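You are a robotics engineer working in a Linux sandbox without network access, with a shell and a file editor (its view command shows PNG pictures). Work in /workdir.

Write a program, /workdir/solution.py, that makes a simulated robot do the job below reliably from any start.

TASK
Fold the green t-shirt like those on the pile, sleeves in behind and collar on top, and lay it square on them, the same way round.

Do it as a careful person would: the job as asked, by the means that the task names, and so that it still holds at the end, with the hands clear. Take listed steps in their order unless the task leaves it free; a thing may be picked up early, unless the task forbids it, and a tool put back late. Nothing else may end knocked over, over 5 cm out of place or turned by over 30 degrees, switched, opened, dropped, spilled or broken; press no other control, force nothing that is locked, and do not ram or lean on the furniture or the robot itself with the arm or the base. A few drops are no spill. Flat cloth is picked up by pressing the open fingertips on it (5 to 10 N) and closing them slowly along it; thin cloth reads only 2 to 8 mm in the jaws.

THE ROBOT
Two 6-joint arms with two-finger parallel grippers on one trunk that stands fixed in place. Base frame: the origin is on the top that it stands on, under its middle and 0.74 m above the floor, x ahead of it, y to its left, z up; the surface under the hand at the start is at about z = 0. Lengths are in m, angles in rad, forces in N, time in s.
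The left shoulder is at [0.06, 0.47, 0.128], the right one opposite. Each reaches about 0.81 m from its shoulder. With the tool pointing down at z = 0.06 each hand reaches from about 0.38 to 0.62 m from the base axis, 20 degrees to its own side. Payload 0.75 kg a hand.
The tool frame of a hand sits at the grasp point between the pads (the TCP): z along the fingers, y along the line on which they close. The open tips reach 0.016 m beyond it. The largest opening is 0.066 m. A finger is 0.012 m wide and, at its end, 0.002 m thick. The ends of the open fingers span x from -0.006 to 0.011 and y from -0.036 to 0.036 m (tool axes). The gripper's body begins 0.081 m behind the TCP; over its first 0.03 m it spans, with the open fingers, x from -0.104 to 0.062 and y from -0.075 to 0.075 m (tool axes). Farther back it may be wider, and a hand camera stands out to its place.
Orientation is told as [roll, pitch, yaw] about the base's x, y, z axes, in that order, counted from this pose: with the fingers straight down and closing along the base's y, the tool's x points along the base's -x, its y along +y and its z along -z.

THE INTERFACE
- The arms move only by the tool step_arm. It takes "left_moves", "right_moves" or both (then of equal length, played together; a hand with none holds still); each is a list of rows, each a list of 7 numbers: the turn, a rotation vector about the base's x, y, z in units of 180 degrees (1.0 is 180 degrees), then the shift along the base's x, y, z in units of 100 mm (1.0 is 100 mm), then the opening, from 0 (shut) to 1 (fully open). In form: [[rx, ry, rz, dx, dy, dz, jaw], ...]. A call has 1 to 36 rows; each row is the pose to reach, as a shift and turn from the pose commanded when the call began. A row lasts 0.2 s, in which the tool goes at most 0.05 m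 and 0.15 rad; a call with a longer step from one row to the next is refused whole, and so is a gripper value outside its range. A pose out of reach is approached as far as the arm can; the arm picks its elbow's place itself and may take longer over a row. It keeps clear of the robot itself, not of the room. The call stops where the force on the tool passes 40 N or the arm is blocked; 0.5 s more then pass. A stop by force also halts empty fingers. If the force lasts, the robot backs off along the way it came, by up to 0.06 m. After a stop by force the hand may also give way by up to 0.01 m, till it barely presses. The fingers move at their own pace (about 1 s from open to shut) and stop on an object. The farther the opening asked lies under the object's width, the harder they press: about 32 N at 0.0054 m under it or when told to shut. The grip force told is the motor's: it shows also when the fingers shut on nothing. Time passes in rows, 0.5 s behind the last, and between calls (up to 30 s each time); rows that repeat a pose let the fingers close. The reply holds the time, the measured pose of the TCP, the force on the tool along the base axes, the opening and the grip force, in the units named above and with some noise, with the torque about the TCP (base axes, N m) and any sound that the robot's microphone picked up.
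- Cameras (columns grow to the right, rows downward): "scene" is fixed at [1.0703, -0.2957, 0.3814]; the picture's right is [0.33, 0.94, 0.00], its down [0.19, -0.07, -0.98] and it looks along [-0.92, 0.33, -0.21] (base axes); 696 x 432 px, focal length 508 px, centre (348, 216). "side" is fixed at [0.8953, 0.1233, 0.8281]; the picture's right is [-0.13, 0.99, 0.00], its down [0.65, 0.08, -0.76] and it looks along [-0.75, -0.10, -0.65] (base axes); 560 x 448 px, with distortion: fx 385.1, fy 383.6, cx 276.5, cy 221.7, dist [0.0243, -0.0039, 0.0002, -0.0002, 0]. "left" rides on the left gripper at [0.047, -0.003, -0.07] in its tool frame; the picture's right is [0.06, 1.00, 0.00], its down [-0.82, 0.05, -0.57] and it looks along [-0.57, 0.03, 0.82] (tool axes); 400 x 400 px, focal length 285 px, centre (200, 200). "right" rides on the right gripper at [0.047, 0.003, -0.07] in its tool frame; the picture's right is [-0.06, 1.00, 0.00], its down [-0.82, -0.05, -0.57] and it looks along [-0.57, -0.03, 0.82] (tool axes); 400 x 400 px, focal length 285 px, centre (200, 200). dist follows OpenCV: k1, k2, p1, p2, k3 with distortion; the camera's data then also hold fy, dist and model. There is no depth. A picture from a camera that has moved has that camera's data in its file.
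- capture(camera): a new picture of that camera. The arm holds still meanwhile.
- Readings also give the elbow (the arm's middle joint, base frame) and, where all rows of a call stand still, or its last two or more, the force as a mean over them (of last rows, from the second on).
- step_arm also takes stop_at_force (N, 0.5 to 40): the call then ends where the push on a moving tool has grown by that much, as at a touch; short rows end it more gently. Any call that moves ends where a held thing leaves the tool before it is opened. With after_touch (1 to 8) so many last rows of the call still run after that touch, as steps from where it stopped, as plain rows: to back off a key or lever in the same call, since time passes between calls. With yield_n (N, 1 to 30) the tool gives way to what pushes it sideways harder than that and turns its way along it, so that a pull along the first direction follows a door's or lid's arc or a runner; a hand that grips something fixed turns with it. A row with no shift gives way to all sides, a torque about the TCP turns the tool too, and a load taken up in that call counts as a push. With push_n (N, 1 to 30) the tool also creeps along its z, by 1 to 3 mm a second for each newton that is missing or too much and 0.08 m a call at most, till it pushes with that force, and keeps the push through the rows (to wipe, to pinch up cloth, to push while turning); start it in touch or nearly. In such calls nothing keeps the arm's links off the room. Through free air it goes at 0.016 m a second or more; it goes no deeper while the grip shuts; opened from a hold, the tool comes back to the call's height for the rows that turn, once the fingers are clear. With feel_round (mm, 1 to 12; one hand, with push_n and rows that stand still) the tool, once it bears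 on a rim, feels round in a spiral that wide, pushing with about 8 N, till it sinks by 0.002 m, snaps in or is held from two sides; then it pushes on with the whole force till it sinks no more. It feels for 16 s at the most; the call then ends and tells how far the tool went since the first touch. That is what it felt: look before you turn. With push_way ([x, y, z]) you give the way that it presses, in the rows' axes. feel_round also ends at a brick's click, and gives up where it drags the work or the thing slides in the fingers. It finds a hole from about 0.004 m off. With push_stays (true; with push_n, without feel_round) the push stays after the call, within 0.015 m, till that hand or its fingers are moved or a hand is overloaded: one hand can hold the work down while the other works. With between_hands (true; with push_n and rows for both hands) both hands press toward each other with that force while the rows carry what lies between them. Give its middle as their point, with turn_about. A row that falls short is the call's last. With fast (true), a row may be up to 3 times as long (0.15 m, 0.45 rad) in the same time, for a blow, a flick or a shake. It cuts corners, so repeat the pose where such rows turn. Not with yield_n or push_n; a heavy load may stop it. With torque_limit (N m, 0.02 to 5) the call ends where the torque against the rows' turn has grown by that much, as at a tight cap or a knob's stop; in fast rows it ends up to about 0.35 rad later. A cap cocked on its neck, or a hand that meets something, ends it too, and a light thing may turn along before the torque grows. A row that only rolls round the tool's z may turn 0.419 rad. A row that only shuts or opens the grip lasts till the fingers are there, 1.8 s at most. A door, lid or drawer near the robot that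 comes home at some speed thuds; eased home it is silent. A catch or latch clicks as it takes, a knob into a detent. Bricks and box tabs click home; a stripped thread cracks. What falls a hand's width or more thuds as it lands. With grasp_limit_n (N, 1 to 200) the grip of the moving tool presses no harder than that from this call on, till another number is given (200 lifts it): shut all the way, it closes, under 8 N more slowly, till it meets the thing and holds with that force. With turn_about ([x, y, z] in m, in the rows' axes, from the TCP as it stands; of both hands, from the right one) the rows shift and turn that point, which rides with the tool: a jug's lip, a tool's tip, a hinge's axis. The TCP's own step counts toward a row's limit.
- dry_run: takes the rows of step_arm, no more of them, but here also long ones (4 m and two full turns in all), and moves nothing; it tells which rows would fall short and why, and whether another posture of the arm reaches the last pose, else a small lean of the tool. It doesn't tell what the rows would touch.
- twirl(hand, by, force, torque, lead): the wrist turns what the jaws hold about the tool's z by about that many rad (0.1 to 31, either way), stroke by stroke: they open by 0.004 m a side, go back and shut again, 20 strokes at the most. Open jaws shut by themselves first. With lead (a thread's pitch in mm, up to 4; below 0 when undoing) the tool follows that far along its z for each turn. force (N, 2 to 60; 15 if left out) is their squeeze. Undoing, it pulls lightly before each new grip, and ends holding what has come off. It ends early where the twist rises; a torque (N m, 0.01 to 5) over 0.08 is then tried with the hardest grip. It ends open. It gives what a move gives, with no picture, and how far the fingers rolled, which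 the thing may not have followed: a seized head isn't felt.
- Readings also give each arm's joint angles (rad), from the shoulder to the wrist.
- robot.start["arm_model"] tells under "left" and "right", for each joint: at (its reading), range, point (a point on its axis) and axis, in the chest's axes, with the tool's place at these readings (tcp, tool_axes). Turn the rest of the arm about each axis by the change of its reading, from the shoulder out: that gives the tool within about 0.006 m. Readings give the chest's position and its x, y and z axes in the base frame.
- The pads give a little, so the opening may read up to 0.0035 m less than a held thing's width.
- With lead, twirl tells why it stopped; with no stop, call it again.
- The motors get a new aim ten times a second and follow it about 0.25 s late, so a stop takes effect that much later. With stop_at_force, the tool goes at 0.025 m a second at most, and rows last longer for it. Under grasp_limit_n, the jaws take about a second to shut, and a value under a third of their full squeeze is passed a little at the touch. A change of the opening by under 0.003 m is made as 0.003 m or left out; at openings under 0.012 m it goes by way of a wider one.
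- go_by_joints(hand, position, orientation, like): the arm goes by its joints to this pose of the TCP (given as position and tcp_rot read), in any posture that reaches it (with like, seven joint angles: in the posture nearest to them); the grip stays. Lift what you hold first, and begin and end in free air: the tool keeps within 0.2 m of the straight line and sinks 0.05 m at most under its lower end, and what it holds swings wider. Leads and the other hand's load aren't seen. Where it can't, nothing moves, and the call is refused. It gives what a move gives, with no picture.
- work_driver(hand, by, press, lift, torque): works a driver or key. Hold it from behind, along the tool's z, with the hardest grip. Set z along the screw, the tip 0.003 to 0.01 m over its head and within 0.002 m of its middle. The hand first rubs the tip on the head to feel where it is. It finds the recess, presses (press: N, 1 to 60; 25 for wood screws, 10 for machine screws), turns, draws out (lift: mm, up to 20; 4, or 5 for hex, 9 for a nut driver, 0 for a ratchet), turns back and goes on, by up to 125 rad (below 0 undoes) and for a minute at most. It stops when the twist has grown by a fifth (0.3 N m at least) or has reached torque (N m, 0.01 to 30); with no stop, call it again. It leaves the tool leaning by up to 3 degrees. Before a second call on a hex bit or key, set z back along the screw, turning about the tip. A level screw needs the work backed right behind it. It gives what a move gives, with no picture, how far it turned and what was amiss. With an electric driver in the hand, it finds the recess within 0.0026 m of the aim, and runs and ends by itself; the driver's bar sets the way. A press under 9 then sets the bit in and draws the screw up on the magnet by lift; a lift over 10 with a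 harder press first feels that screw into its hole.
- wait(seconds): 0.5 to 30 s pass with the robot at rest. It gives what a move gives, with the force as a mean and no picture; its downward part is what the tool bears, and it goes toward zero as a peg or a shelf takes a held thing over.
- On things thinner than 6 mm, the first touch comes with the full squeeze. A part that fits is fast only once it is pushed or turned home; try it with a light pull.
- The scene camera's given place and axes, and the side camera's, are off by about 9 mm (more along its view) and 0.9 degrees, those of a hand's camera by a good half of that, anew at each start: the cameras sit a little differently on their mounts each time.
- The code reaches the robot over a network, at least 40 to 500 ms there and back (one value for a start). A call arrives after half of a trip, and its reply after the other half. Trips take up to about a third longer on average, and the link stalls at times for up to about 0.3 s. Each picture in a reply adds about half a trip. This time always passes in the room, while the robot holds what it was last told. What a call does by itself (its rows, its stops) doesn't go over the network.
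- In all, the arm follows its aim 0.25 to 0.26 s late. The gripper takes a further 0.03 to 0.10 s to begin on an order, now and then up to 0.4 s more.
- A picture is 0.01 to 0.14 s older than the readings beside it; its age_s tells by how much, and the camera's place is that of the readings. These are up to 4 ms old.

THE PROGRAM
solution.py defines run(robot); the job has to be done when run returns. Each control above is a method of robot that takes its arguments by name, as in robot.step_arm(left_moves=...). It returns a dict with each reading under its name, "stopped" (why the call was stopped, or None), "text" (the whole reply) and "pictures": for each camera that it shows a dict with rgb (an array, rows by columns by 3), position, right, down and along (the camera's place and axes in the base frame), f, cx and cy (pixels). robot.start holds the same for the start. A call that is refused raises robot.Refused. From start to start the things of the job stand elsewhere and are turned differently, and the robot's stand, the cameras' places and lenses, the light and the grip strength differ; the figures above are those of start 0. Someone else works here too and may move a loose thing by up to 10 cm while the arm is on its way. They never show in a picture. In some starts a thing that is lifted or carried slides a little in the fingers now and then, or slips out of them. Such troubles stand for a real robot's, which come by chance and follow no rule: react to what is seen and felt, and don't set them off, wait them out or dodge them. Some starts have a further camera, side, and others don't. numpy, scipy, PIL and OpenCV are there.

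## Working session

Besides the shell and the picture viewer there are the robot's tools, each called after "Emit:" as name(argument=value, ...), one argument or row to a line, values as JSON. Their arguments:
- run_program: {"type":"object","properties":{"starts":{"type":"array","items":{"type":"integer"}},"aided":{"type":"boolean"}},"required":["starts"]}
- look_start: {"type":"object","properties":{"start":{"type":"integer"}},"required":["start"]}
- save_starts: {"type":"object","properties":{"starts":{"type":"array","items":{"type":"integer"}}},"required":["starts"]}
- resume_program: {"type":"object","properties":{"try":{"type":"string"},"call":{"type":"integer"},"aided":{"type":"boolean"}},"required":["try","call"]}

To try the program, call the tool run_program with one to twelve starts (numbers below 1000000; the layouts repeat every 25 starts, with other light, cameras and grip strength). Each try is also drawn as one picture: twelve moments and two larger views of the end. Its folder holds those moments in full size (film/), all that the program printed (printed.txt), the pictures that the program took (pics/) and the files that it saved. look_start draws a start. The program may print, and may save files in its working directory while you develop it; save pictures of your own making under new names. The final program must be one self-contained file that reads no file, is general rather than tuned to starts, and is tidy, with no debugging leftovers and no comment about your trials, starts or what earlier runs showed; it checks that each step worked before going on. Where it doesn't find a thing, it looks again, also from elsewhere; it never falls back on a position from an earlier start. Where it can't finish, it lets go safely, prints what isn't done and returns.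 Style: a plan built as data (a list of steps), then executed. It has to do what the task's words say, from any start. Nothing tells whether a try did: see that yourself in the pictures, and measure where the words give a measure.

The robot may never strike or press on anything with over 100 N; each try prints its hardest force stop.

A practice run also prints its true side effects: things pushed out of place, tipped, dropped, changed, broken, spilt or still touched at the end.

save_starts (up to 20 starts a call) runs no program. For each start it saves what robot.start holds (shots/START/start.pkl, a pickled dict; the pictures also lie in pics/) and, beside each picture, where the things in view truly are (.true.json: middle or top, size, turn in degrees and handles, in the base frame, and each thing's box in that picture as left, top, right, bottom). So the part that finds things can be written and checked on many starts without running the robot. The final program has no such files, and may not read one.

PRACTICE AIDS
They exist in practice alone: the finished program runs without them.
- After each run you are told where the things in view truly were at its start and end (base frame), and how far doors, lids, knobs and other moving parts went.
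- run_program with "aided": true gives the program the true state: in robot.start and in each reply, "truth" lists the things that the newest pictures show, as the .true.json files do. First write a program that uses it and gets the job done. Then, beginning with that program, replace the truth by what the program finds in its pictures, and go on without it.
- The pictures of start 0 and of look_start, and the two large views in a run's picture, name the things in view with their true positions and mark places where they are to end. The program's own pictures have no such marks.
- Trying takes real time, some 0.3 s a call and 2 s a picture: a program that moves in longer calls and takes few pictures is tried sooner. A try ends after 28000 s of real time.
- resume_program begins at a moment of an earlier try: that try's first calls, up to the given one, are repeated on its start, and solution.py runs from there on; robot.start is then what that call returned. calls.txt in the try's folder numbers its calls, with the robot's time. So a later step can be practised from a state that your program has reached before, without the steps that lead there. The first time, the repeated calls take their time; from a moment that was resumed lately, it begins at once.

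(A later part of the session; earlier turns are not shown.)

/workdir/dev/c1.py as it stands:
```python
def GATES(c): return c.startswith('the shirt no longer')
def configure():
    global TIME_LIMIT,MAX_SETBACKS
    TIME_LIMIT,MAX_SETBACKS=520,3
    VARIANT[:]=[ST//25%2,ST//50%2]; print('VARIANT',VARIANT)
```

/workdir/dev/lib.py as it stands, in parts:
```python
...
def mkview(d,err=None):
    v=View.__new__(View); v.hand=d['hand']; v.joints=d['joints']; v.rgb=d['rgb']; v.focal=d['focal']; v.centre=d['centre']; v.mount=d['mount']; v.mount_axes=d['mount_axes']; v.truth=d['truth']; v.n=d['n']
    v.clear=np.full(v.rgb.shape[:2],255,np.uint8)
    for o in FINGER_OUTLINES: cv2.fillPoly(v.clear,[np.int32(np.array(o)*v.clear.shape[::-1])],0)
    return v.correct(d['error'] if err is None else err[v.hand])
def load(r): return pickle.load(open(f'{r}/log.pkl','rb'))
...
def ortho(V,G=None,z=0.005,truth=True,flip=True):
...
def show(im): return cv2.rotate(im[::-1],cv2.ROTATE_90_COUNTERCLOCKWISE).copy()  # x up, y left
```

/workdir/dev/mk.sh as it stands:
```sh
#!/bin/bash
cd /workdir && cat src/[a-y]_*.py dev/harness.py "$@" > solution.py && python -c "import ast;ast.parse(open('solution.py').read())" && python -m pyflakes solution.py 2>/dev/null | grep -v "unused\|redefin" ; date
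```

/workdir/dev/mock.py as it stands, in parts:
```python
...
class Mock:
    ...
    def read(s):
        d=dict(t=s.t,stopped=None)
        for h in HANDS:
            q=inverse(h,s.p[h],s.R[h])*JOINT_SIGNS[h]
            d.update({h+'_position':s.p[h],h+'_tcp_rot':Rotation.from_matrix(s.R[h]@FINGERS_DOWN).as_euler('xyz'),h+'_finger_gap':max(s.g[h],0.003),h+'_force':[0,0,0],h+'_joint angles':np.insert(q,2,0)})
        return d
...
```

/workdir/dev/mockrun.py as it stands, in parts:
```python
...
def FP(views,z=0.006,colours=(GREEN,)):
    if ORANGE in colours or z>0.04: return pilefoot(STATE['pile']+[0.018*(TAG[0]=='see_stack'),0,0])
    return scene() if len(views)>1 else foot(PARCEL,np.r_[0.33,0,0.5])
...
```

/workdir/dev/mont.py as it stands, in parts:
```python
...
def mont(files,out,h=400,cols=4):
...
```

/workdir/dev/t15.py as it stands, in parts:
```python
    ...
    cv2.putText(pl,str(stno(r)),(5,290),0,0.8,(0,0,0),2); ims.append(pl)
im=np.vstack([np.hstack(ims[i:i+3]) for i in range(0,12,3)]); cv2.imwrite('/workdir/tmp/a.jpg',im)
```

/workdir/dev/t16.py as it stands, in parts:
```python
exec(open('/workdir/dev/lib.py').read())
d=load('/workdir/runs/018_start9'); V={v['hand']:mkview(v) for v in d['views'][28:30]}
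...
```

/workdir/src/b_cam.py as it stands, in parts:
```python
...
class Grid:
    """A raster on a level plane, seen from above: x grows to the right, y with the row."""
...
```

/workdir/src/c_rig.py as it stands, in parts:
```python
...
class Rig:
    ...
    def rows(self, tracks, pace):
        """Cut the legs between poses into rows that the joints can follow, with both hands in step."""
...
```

```bash
cd /workdir && sed -i 's/TIME_LIMIT,MAX_SETBACKS=520,3/TIME_LIMIT,MAX_SETBACKS=700,3/' dev/c1.py && dev/mk.sh dev/e8.py dev/c1.py
```

```text
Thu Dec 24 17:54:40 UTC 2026
```

Emit:
run_program(
  starts=[3,14,9,33,41,40,60,68,62,92,94,97],
  aided=true,
)

```text
start 3: the program ran to its end; ended at 814 s after 369 calls; force stops 4, the hardest at 42 N; side effects: shirt pile was pushed out of place; picture: runs/019_start3/film.png
truly, at the start (base frame, m): green t-shirt middle [0.324, -0.153, 0.029], its own corners (two of the hem, then the upper outer ends) [[0.372, -0.141, 0.001], [0.324, -0.14, 0.001], [0.27, -0.075, 0.002], [0.345, -0.254, 0.005]], the middle of its top edge [0.273, -0.176, 0.002], 21% lying open; folded t-shirt middle [0.307, 0.483, 0.031], turned 91.0 degrees; folded t-shirt middle [0.309, 0.48, 0.01], turned 89.0 degrees
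truly, at the end (base frame, m): green t-shirt middle [0.311, 0.455, 0.045], its own corners (two of the hem, then the upper outer ends) [[0.168, 0.379, 0.026], [0.222, 0.497, 0.002], [0.291, 0.449, 0.06], [0.345, 0.416, 0.047]], the middle of its top edge [0.222, 0.475, 0.056], 28% lying open; folded t-shirt middle [0.307, 0.416, 0.031], turned 77.0 degrees; folded t-shirt middle [0.34, 0.396, 0.01], turned 94.0 degrees

start 14: the program ran to its end; ended at 759 s after 332 calls; force stops 0; side effects: shirt pile was pushed out of place; picture: runs/019_start14/film.png
truly, at the start (base frame, m): green t-shirt middle [0.278, 0.267, 0.029], its own corners (two of the hem, then the upper outer ends) [[0.238, 0.239, 0.001], [0.283, 0.255, 0.001], [0.357, 0.214, 0.002], [0.222, 0.353, 0.005]], the middle of its top edge [0.317, 0.307, 0.002], 22% lying open; folded t-shirt middle [0.293, -0.383, 0.031], turned -89.0 degrees; folded t-shirt middle [0.291, -0.38, 0.01], turned -91.0 degrees
truly, at the end (base frame, m): green t-shirt middle [0.353, 0.07, 0.052], its own corners (two of the hem, then the upper outer ends) [[0.439, 0.185, 0.002], [0.428, -0.073, 0.008], [0.353, 0.035, 0.046], [0.358, 0.158, 0.047]], the middle of its top edge [0.459, 0.053, 0.049], 32% lying open

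start 9: the program ran to its end; ended at 733 s after 362 calls; force stops 0; side effects: none; picture: runs/019_start9/film.png
truly, at the start (base frame, m): green t-shirt middle [0.13, -0.055, 0.029], its own corners (two of the hem, then the upper outer ends) [[0.179, -0.063, 0.001], [0.135, -0.043, 0.001], [0.111, 0.038, 0.002], [0.11, -0.156, 0.005]], the middle of its top edge [0.074, -0.056, 0.002], 21% lying open; folded t-shirt middle [0.559, 0.407, 0.031], turned 46.0 degrees; folded t-shirt middle [0.557, 0.404, 0.01], turned 44.0 degrees
truly, at the end (base frame, m): green t-shirt middle [0.331, 0.003, 0.008], its own corners (two of the hem, then the upper outer ends) [[0.114, -0.116, 0.008], [0.169, 0.047, 0.015], [0.429, 0.07, 0.009], [0.425, -0.189, 0.004]], the middle of its top edge [0.514, 0.044, 0.002], 66% lying open

start 33: the program ran to its end; ended at 706 s after 337 calls; force stops 0; side effects: none; picture: runs/019_start33/film.png
truly, at the start (base frame, m): green t-shirt middle [0.418, -0.06, 0.029], its own corners (two of the hem, then the upper outer ends) [[0.466, -0.071, 0.001], [0.424, -0.048, 0.001], [0.404, 0.034, 0.002], [0.393, -0.16, 0.005]], the middle of its top edge [0.362, -0.058, 0.002], 22% lying open
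truly, at the end (base frame, m): green t-shirt middle [0.295, -0.086, 0.008], its own corners (two of the hem, then the upper outer ends) [[0.093, -0.13, 0.007], [0.143, 0.068, 0.013], [0.333, -0.074, 0.02], [0.361, -0.241, 0.001]], the middle of its top edge [0.478, -0.099, 0.002], 62% lying open

start 41: the program ran to its end; ended at 773 s after 358 calls; force stops 0; side effects: shirt pile was pushed out of place; picture: runs/019_start41/film.png
truly, at the start (base frame, m): green t-shirt middle [0.349, 0.226, 0.029], its own corners (two of the hem, then the upper outer ends) [[0.302, 0.211, 0.001], [0.35, 0.214, 0.001], [0.409, 0.153, 0.002], [0.32, 0.325, 0.005]], the middle of its top edge [0.398, 0.254, 0.002], 22% lying open; folded t-shirt middle [0.293, -0.383, 0.031], turned -89.0 degrees; folded t-shirt middle [0.291, -0.38, 0.01], turned -91.0 degrees
truly, at the end (base frame, m): green t-shirt middle [0.234, -0.099, 0.055], its own corners (two of the hem, then the upper outer ends) [[0.31, 0.047, 0.006], [0.304, -0.13, 0.052], [0.204, -0.132, 0.055], [0.195, -0.043, 0.058]], the middle of its top edge [0.337, -0.121, 0.06], 29% lying open; folded t-shirt middle [0.253, -0.085, 0.031], turned -74.0 degrees; folded t-shirt middle [0.256, -0.086, 0.01], turned -75.0 degrees

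start 40: the program ran to its end; ended at 719 s after 344 calls; force stops 0; side effects: none; picture: runs/019_start40/film.png
truly, at the start (base frame, m): green t-shirt middle [0.184, 0.008, 0.029], its own corners (two of the hem, then the upper outer ends) [[0.151, -0.03, 0.001], [0.191, -0.002, 0.001], [0.273, -0.023, 0.002], [0.107, 0.078, 0.005]], the middle of its top edge [0.212, 0.057, 0.002], 22% lying open
truly, at the end (base frame, m): green t-shirt middle [0.431, -0.035, 0.009], its own corners (two of the hem, then the upper outer ends) [[0.598, 0.048, 0.015], [0.608, -0.203, 0.017], [0.314, -0.125, 0.001], [0.379, 0.189, 0.023]], the middle of its top edge [0.247, 0.005, 0.005], 68% lying open; folded t-shirt middle [0.549, -0.417, 0.031], turned -44.0 degrees; folded t-shirt middle [0.545, -0.416, 0.01], turned -46.0 degrees

start 60: the program ran to its end; ended at 669 s after 363 calls; force stops 0; side effects: none; picture: runs/019_start60/film.png
truly, at the start (base frame, m): green t-shirt middle [0.345, -0.145, 0.029], its own corners (two of the hem, then the upper outer ends) [[0.395, -0.145, 0.001], [0.348, -0.133, 0.001], [0.31, -0.057, 0.002], [0.343, -0.248, 0.005]], the middle of its top edge [0.29, -0.156, 0.002], 22% lying open; folded t-shirt middle [0.307, 0.483, 0.031], turned 91.0 degrees; folded t-shirt middle [0.309, 0.48, 0.01], turned 89.0 degrees
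truly, at the end (base frame, m): green t-shirt middle [0.264, -0.028, 0.011], its own corners (two of the hem, then the upper outer ends) [[0.07, -0.049, 0.033], [0.11, 0.094, 0.011], [0.275, -0.09, 0.012], [0.338, -0.077, 0.013]], the middle of its top edge [0.453, -0.074, 0.002], 45% lying open

start 68: the program ran to its end; ended at 712 s after 332 calls; force stops 0; side effects: none; picture: runs/019_start68/film.png
truly, at the start (base frame, m): green t-shirt middle [0.39, 0.235, 0.029], its own corners (two of the hem, then the upper outer ends) [[0.343, 0.221, 0.001], [0.391, 0.223, 0.001], [0.449, 0.161, 0.002], [0.363, 0.335, 0.005]], the middle of its top edge [0.44, 0.262, 0.002], 21% lying open
truly, at the end (base frame, m): green t-shirt middle [0.273, -0.013, 0.007], its own corners (two of the hem, then the upper outer ends) [[0.438, 0.121, 0.002], [0.441, -0.187, 0.005], [0.223, -0.238, 0.01], [0.224, 0.231, 0.001]], the middle of its top edge [0.301, -0.013, 0.006], 62% lying open; folded t-shirt middle [0.343, -0.433, 0.031], turned -89.0 degrees; folded t-shirt middle [0.341, -0.43, 0.01], turned -91.0 degrees

start 62: the program ran to its end; ended at 768 s after 316 calls; force stops 0; side effects: none; picture: runs/019_start62/film.png
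truly, at the start (base frame, m): green t-shirt middle [0.37, -0.149, 0.029], its own corners (two of the hem, then the upper outer ends) [[0.418, -0.135, 0.001], [0.369, -0.137, 0.001], [0.311, -0.075, 0.002], [0.397, -0.249, 0.005]], the middle of its top edge [0.321, -0.176, 0.002], 21% lying open
truly, at the end (base frame, m): green t-shirt middle [0.321, 0.035, 0.011], its own corners (two of the hem, then the upper outer ends) [[0.361, 0.011, 0.002], [0.196, -0.127, 0.002], [0.519, -0.082, 0.001], [0.209, 0.13, 0.018]], the middle of its top edge [0.432, 0.162, 0.009], 55% lying open; folded t-shirt middle [0.407, 0.483, 0.031], turned 91.0 degrees; folded t-shirt middle [0.409, 0.48, 0.01], turned 89.0 degrees

start 92: the program ran to its end; ended at 473 s after 260 calls; force stops 0; side effects: none; picture: runs/019_start92/film.png
truly, at the start (base frame, m): green t-shirt middle [0.407, -0.14, 0.029], its own corners (two of the hem, then the upper outer ends) [[0.455, -0.148, 0.001], [0.411, -0.129, 0.001], [0.386, -0.048, 0.002], [0.388, -0.242, 0.005]], the middle of its top edge [0.35, -0.143, 0.002], 22% lying open
truly, at the end (base frame, m): green t-shirt middle [0.276, 0.023, 0.013], its own corners (two of the hem, then the upper outer ends) [[0.104, -0.059, 0.007], [0.109, 0.091, 0.003], [0.3, 0.047, 0.017], [0.347, 0.03, 0.023]], the middle of its top edge [0.476, 0.002, 0.002], 39% lying open

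start 94: the program ran to its end; ended at 710 s after 319 calls; force stops 2, the hardest at 43 N; side effects: none; picture: runs/019_start94/film.png
truly, at the start (base frame, m): green t-shirt middle [0.35, 0.258, 0.029], its own corners (two of the hem, then the upper outer ends) [[0.302, 0.248, 0.001], [0.35, 0.245, 0.001], [0.402, 0.179, 0.002], [0.332, 0.36, 0.005]], the middle of its top edge [0.402, 0.28, 0.002], 22% lying open; folded t-shirt middle [0.293, -0.383, 0.031], turned -89.0 degrees; folded t-shirt middle [0.291, -0.38, 0.01], turned -91.0 degrees
truly, at the end (base frame, m): green t-shirt middle [0.419, 0.027, 0.011], its own corners (two of the hem, then the upper outer ends) [[0.572, 0.178, 0.028], [0.62, -0.069, 0.021], [0.293, -0.128, 0.024], [0.316, 0.186, 0.01]], the middle of its top edge [0.248, 0.022, 0.002], 67% lying open; folded t-shirt middle [0.293, -0.383, 0.031], turned -89.0 degrees; folded t-shirt middle [0.291, -0.38, 0.01], turned -91.0 degrees

start 97: the program ran to its end; ended at 704 s after 347 calls; force stops 1, the hardest at 40 N; side effects: shirt pile was pushed out of place; picture: runs/019_start97/film.png
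truly, at the start (base frame, m): green t-shirt middle [0.14, 0.085, 0.029], its own corners (two of the hem, then the upper outer ends) [[0.111, 0.046, 0.001], [0.148, 0.076, 0.001], [0.231, 0.061, 0.002], [0.059, 0.149, 0.005]], the middle of its top edge [0.164, 0.136, 0.002], 22% lying open
truly, at the end (base frame, m): green t-shirt middle [0.254, 0.018, 0.044], its own corners (two of the hem, then the upper outer ends) [[0.38, 0.056, 0.043], [0.337, -0.143, 0.002], [0.253, 0.037, 0.053], [0.209, 0.036, 0.045]], the middle of its top edge [0.339, 0.08, 0.05], 33% lying open
```

```bash
cd /workdir && cat > dev/sv.py <<'EOF'
exec(open('/workdir/dev/lib.py').read())
# ortho pictures of two-camera surveys with tags; args: run size start[:first_n[:last_n]]...
n=int(sys.argv[1]); size=int(sys.argv[2]); rows=[]
for a in sys.argv[3:]:
    a=[int(x) for x in a.split(':')]; a+=[0,9999][len(a)-1:]
    d=load(f'/workdir/runs/{n:03d}_start{a[0]}'); groups=[]
    for v in d['views'][d.get('skip',28):]:
        if groups and (v['n']-groups[-1][-1]['n']<=1 or v['tag']=='see_stack'==groups[-1][-1]['tag'] and len(groups[-1])==1): groups[-1].append(v)
        else: groups.append([v])
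    for g in groups:
        if len(g)==2 and a[1]<=g[0]['n']<=a[2]:
            im,G=ortho([mkview(v) for v in g],Grid((0.04,-0.32),(0.68,0.32),0.0015),z=0.05 if g[0]['tag']=='see_stack' else 0.005); im=show(im)
            cv2.putText(im,f"{a[0]}:{g[1]['n']} {g[0]['tag'].replace('fold_','').replace('spread','sp')[:11]}",(5,28),0,1.0,(0,0,255),2); rows.append(im)
mont(rows,'/workdir/tmp/a.jpg',size,1800//size)
EOF
for r in runs/019*; do echo == $r; grep -E "^>> (spread|lay_by|pull|fold_side|fold_in|fetch|draw|return)|^!!|setback|CRASH|DEMAND" $r/log.txt | cut -c1-70 | sed 's/^>> //' | tr '\n' ';' | cut -c1-1500; echo; done; python dev/sv.py 19 225 3 14
```

```text
== runs/019_start14
spread_by_ends 2;spread_again;spread_again;spread_again;lay_by_hem False;lay_by_hem True;lay_by_hem False;lay_by_hem True;lay_by_hem False;pull_sleeves;pull_sleeves;pull_sleeves;fold_side 1;fold_side -1;fold_in_half;DEMAND failed: the folded shirt is not neat (array([ 0.554,  0.017, -0;fetch_pile;draw_parcel 0.0 0.004;!! draw_parcel Miss('the fingers shut on nothing');setback in 'lay the shirt on the pile': the fingers shut on nothing;draw_parcel 0.0 0.004;draw_parcel 0.042 0.0;!! draw_parcel Miss('the fingers shut on nothing');setback in 'lay the shirt on the pile': the fingers shut on nothing;

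== runs/019_start3
spread_by_ends 2;lay_by_hem True;lay_by_hem False;pull_sleeves;fold_side 1;fold_side -1;fold_in_half;DEMAND failed: the folded shirt is not neat (array([ 0.229,  0.018, -3;fetch_pile;draw_parcel 0.0 0.004;draw_parcel 0.042 0.0;draw_parcel 0.042 0.0;DEMAND failed: the shirt does not lie square on the pile (array([ 0.46;return_pile;!! return_pile Trouble('the pile does not go where it is pushed');setback in 'slide the pile back to its place': the pile does not go wh;

== runs/019_start33
spread_by_ends 2;spread_again;lay_by_hem True;lay_by_hem True;lay_by_hem False;lay_by_hem False;lay_by_hem False;pull_sleeves;pull_sleeves;pull_sleeves;DEMAND failed: the shirt no longer lies flat None;setback in 'draw the sleeves out': the shirt no longer lies flat;lay_by_hem False;pull_sleeves;pull_sleeves;pull_sleeves;DEMAND failed: the shirt no longer lies flat None;setback in 'draw the sleeves out': the shirt no longer lies flat;lay_by_hem False;pull_sleeves;pull_sleeves;pull_sleeves;fold_side 1;

== runs/019_start40
spread_by_ends 2;spread_again;spread_again;spread_again;spread_again;spread_again;spread_again;spread_again;spread_again;spread_again;spread_again;spread_again;spread_again;spread_again;spread_again;lay_by_hem False;setback in 'lay the shirt flat, face down': could not get the shirt to;lay_by_hem False;lay_by_hem True;

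== runs/019_start41
spread_by_ends 2;spread_again;spread_again;spread_again;spread_again;!! spread_again Trouble('stopped in row 1 (right hand): the held thing;spread_by_ends 2;spread_again;lay_by_hem False;pull_sleeves;pull_sleeves;pull_sleeves;fold_side 1;fold_side -1;fold_in_half;DEMAND failed: the folded shirt is not neat (array([ 0.496, -0.002,  0;fetch_pile;draw_parcel 0.0 0.004;draw_parcel 0.042 0.0;draw_parcel 0.042 0.0;DEMAND failed: the shirt does not lie square on the pile (array([ 0.24;

== runs/019_start60
spread_by_ends 2;lay_by_hem True;lay_by_hem False;lay_by_hem False;spread_by_ends 1;spread_again;lay_by_hem True;lay_by_hem False;pull_sleeves;pull_sleeves;pull_sleeves;DEMAND failed: the shirt no longer lies flat None;setback in 'draw the sleeves out': the shirt no longer lies flat;lay_by_hem False;pull_sleeves;pull_sleeves;pull_sleeves;fold_side 1;fold_side -1;fold_in_half;!! fold_in_half Miss('the fingers shut on nothing');setback in 'fold the shirt in half, collar on top': the fingers shut o;fold_in_half;!! fold_in_half Miss('the fingers shut on nothing');setback in 'fold the shirt in half, collar on top': the fingers shut o;fold_in_half;!! fold_in_half Miss('the fingers shut on nothing');setback in 'fold the shirt in half, collar on top': the fingers shut o;

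== runs/019_start62
spread_by_ends 2;spread_again;spread_again;spread_again;spread_again;spread_again;lay_by_hem True;lay_by_hem True;lay_by_hem False;pull_sleeves;pull_sleeves;fold_side 1;fold_side -1;fold_in_half;!! fold_in_half Trouble('an arm could not get where it had to go');setback in 'fold the shirt in half, collar on top': an arm could not g;spread_by_ends 2;

== runs/019_start68
spread_by_ends 2;spread_again;spread_again;lay_by_hem False;lay_by_hem False;lay_by_hem True;lay_by_hem True;lay_by_hem False;lay_by_hem True;spread_by_ends 1;spread_again;spread_again;spread_again;lay_by_hem False;lay_by_hem False;lay_by_hem True;setback in 'lay the shirt flat, face down': could not get the shirt to;spread_by_ends 1;spread_again;

== runs/019_start9
spread_by_ends 2;spread_again;spread_again;spread_again;spread_again;lay_by_hem True;lay_by_hem False;lay_by_hem True;lay_by_hem True;spread_by_ends 1;spread_again;spread_again;lay_by_hem True;lay_by_hem True;lay_by_hem False;pull_sleeves;pull_sleeves;pull_sleeves;DEMAND failed: a sleeve is tucked away None;fold_side 1;

== runs/019_start92
spread_by_ends 2;spread_again;lay_by_hem True;lay_by_hem True;lay_by_hem False;lay_by_hem False;pull_sleeves;pull_sleeves;pull_sleeves;fold_side 1;fold_side -1;fold_in_half;!! fold_in_half Miss('the fingers shut on nothing');setback in 'fold the shirt in half, collar on top': the fingers shut o;fold_in_half;!! fold_in_half Miss('the fingers shut on nothing');setback in 'fold the shirt in half, collar on top': the fingers shut o;fold_in_half;!! fold_in_half Trouble('an arm could not get where it had to go');setback in 'fold the shirt in half, collar on top': an arm could not g;setback in 'lay the shirt flat, face down': an arm could not get where;

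== runs/019_start94
spread_by_ends 2;spread_again;spread_again;spread_again;lay_by_hem False;pull_sleeves;pull_sleeves;pull_sleeves;fold_side 1;fold_side -1;fold_in_half;!! fold_in_half Trouble('stopped in row 3 (right hand): the force on t;setback in 'fold the shirt in half, collar on top': stopped in row 3 (;spread_by_ends 2;spread_again;lay_by_hem False;lay_by_hem False;lay_by_hem True;

== runs/019_start97
spread_by_ends 2;spread_again;spread_again;lay_by_hem False;spread_by_ends 1;spread_again;lay_by_hem False;pull_sleeves;fold_side 1;fold_side -1;fold_in_half;DEMAND failed: the folded shirt is not neat (array([ 0.498, -0.066, -0;fetch_pile;draw_parcel 0.0 0.004;draw_parcel 0.042 0.0;!! draw_parcel Miss('the fingers shut on nothing');setback in 'lay the shirt on the pile': the fingers shut on nothing;draw_parcel 0.0 0.004;!! draw_parcel Miss('the fingers shut on nothing');setback in 'lay the shirt on the pile': the fingers shut on nothing;draw_parcel 0.0 0.004;!! draw_parcel Miss('the fingers shut on nothing');setback in 'lay the shirt on the pile': the fingers shut on nothing;draw_parcel 0.0 0.004;!! draw_parcel Miss('the fingers shut on nothing');setback in 'lay the shirt on the pile': the fingers shut on nothing;
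```

View /workdir/tmp/a.jpg

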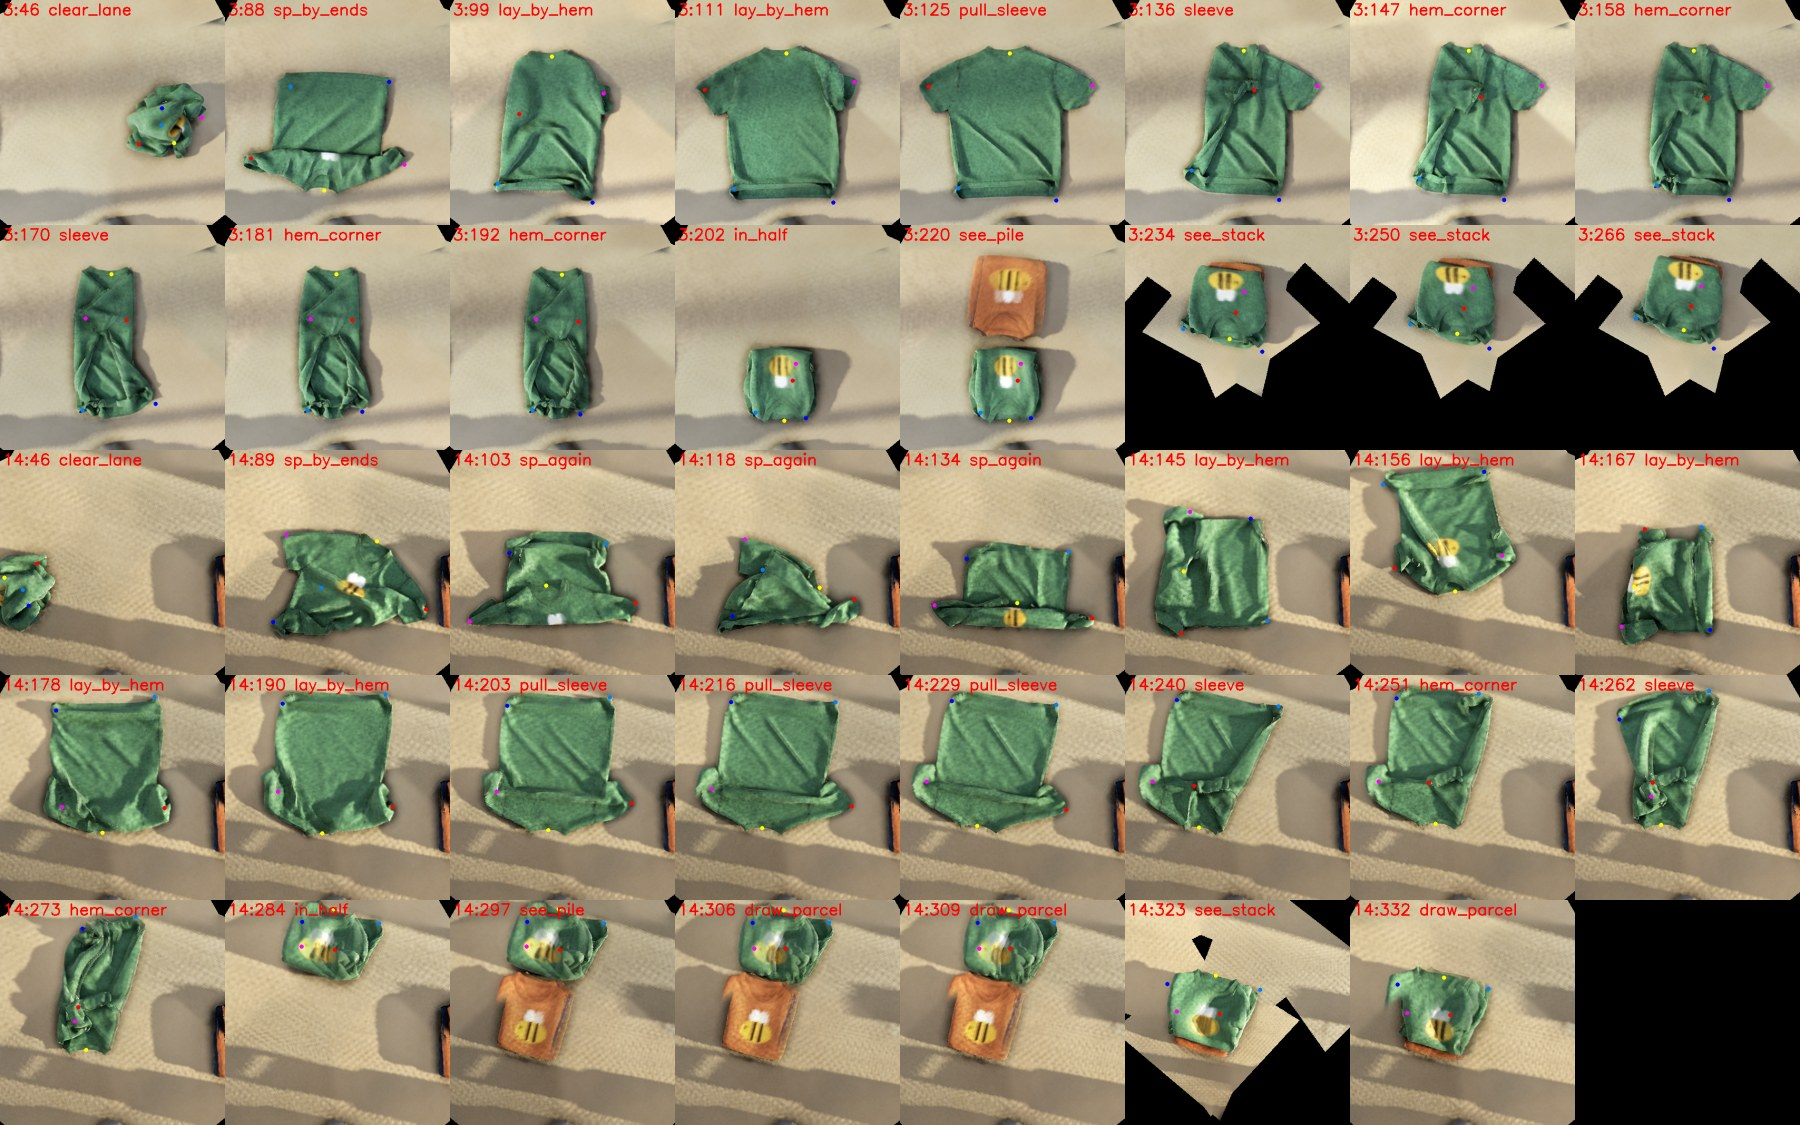

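```bash
cd /workdir && python dev/sv.py 19 225 33 41 && cp tmp/a.jpg tmp/b.jpg && python dev/sv.py 19 225 60 92 && cp tmp/a.jpg tmp/c.jpg && python dev/sv.py 19 225 62 94
```

```text
(no output)
```

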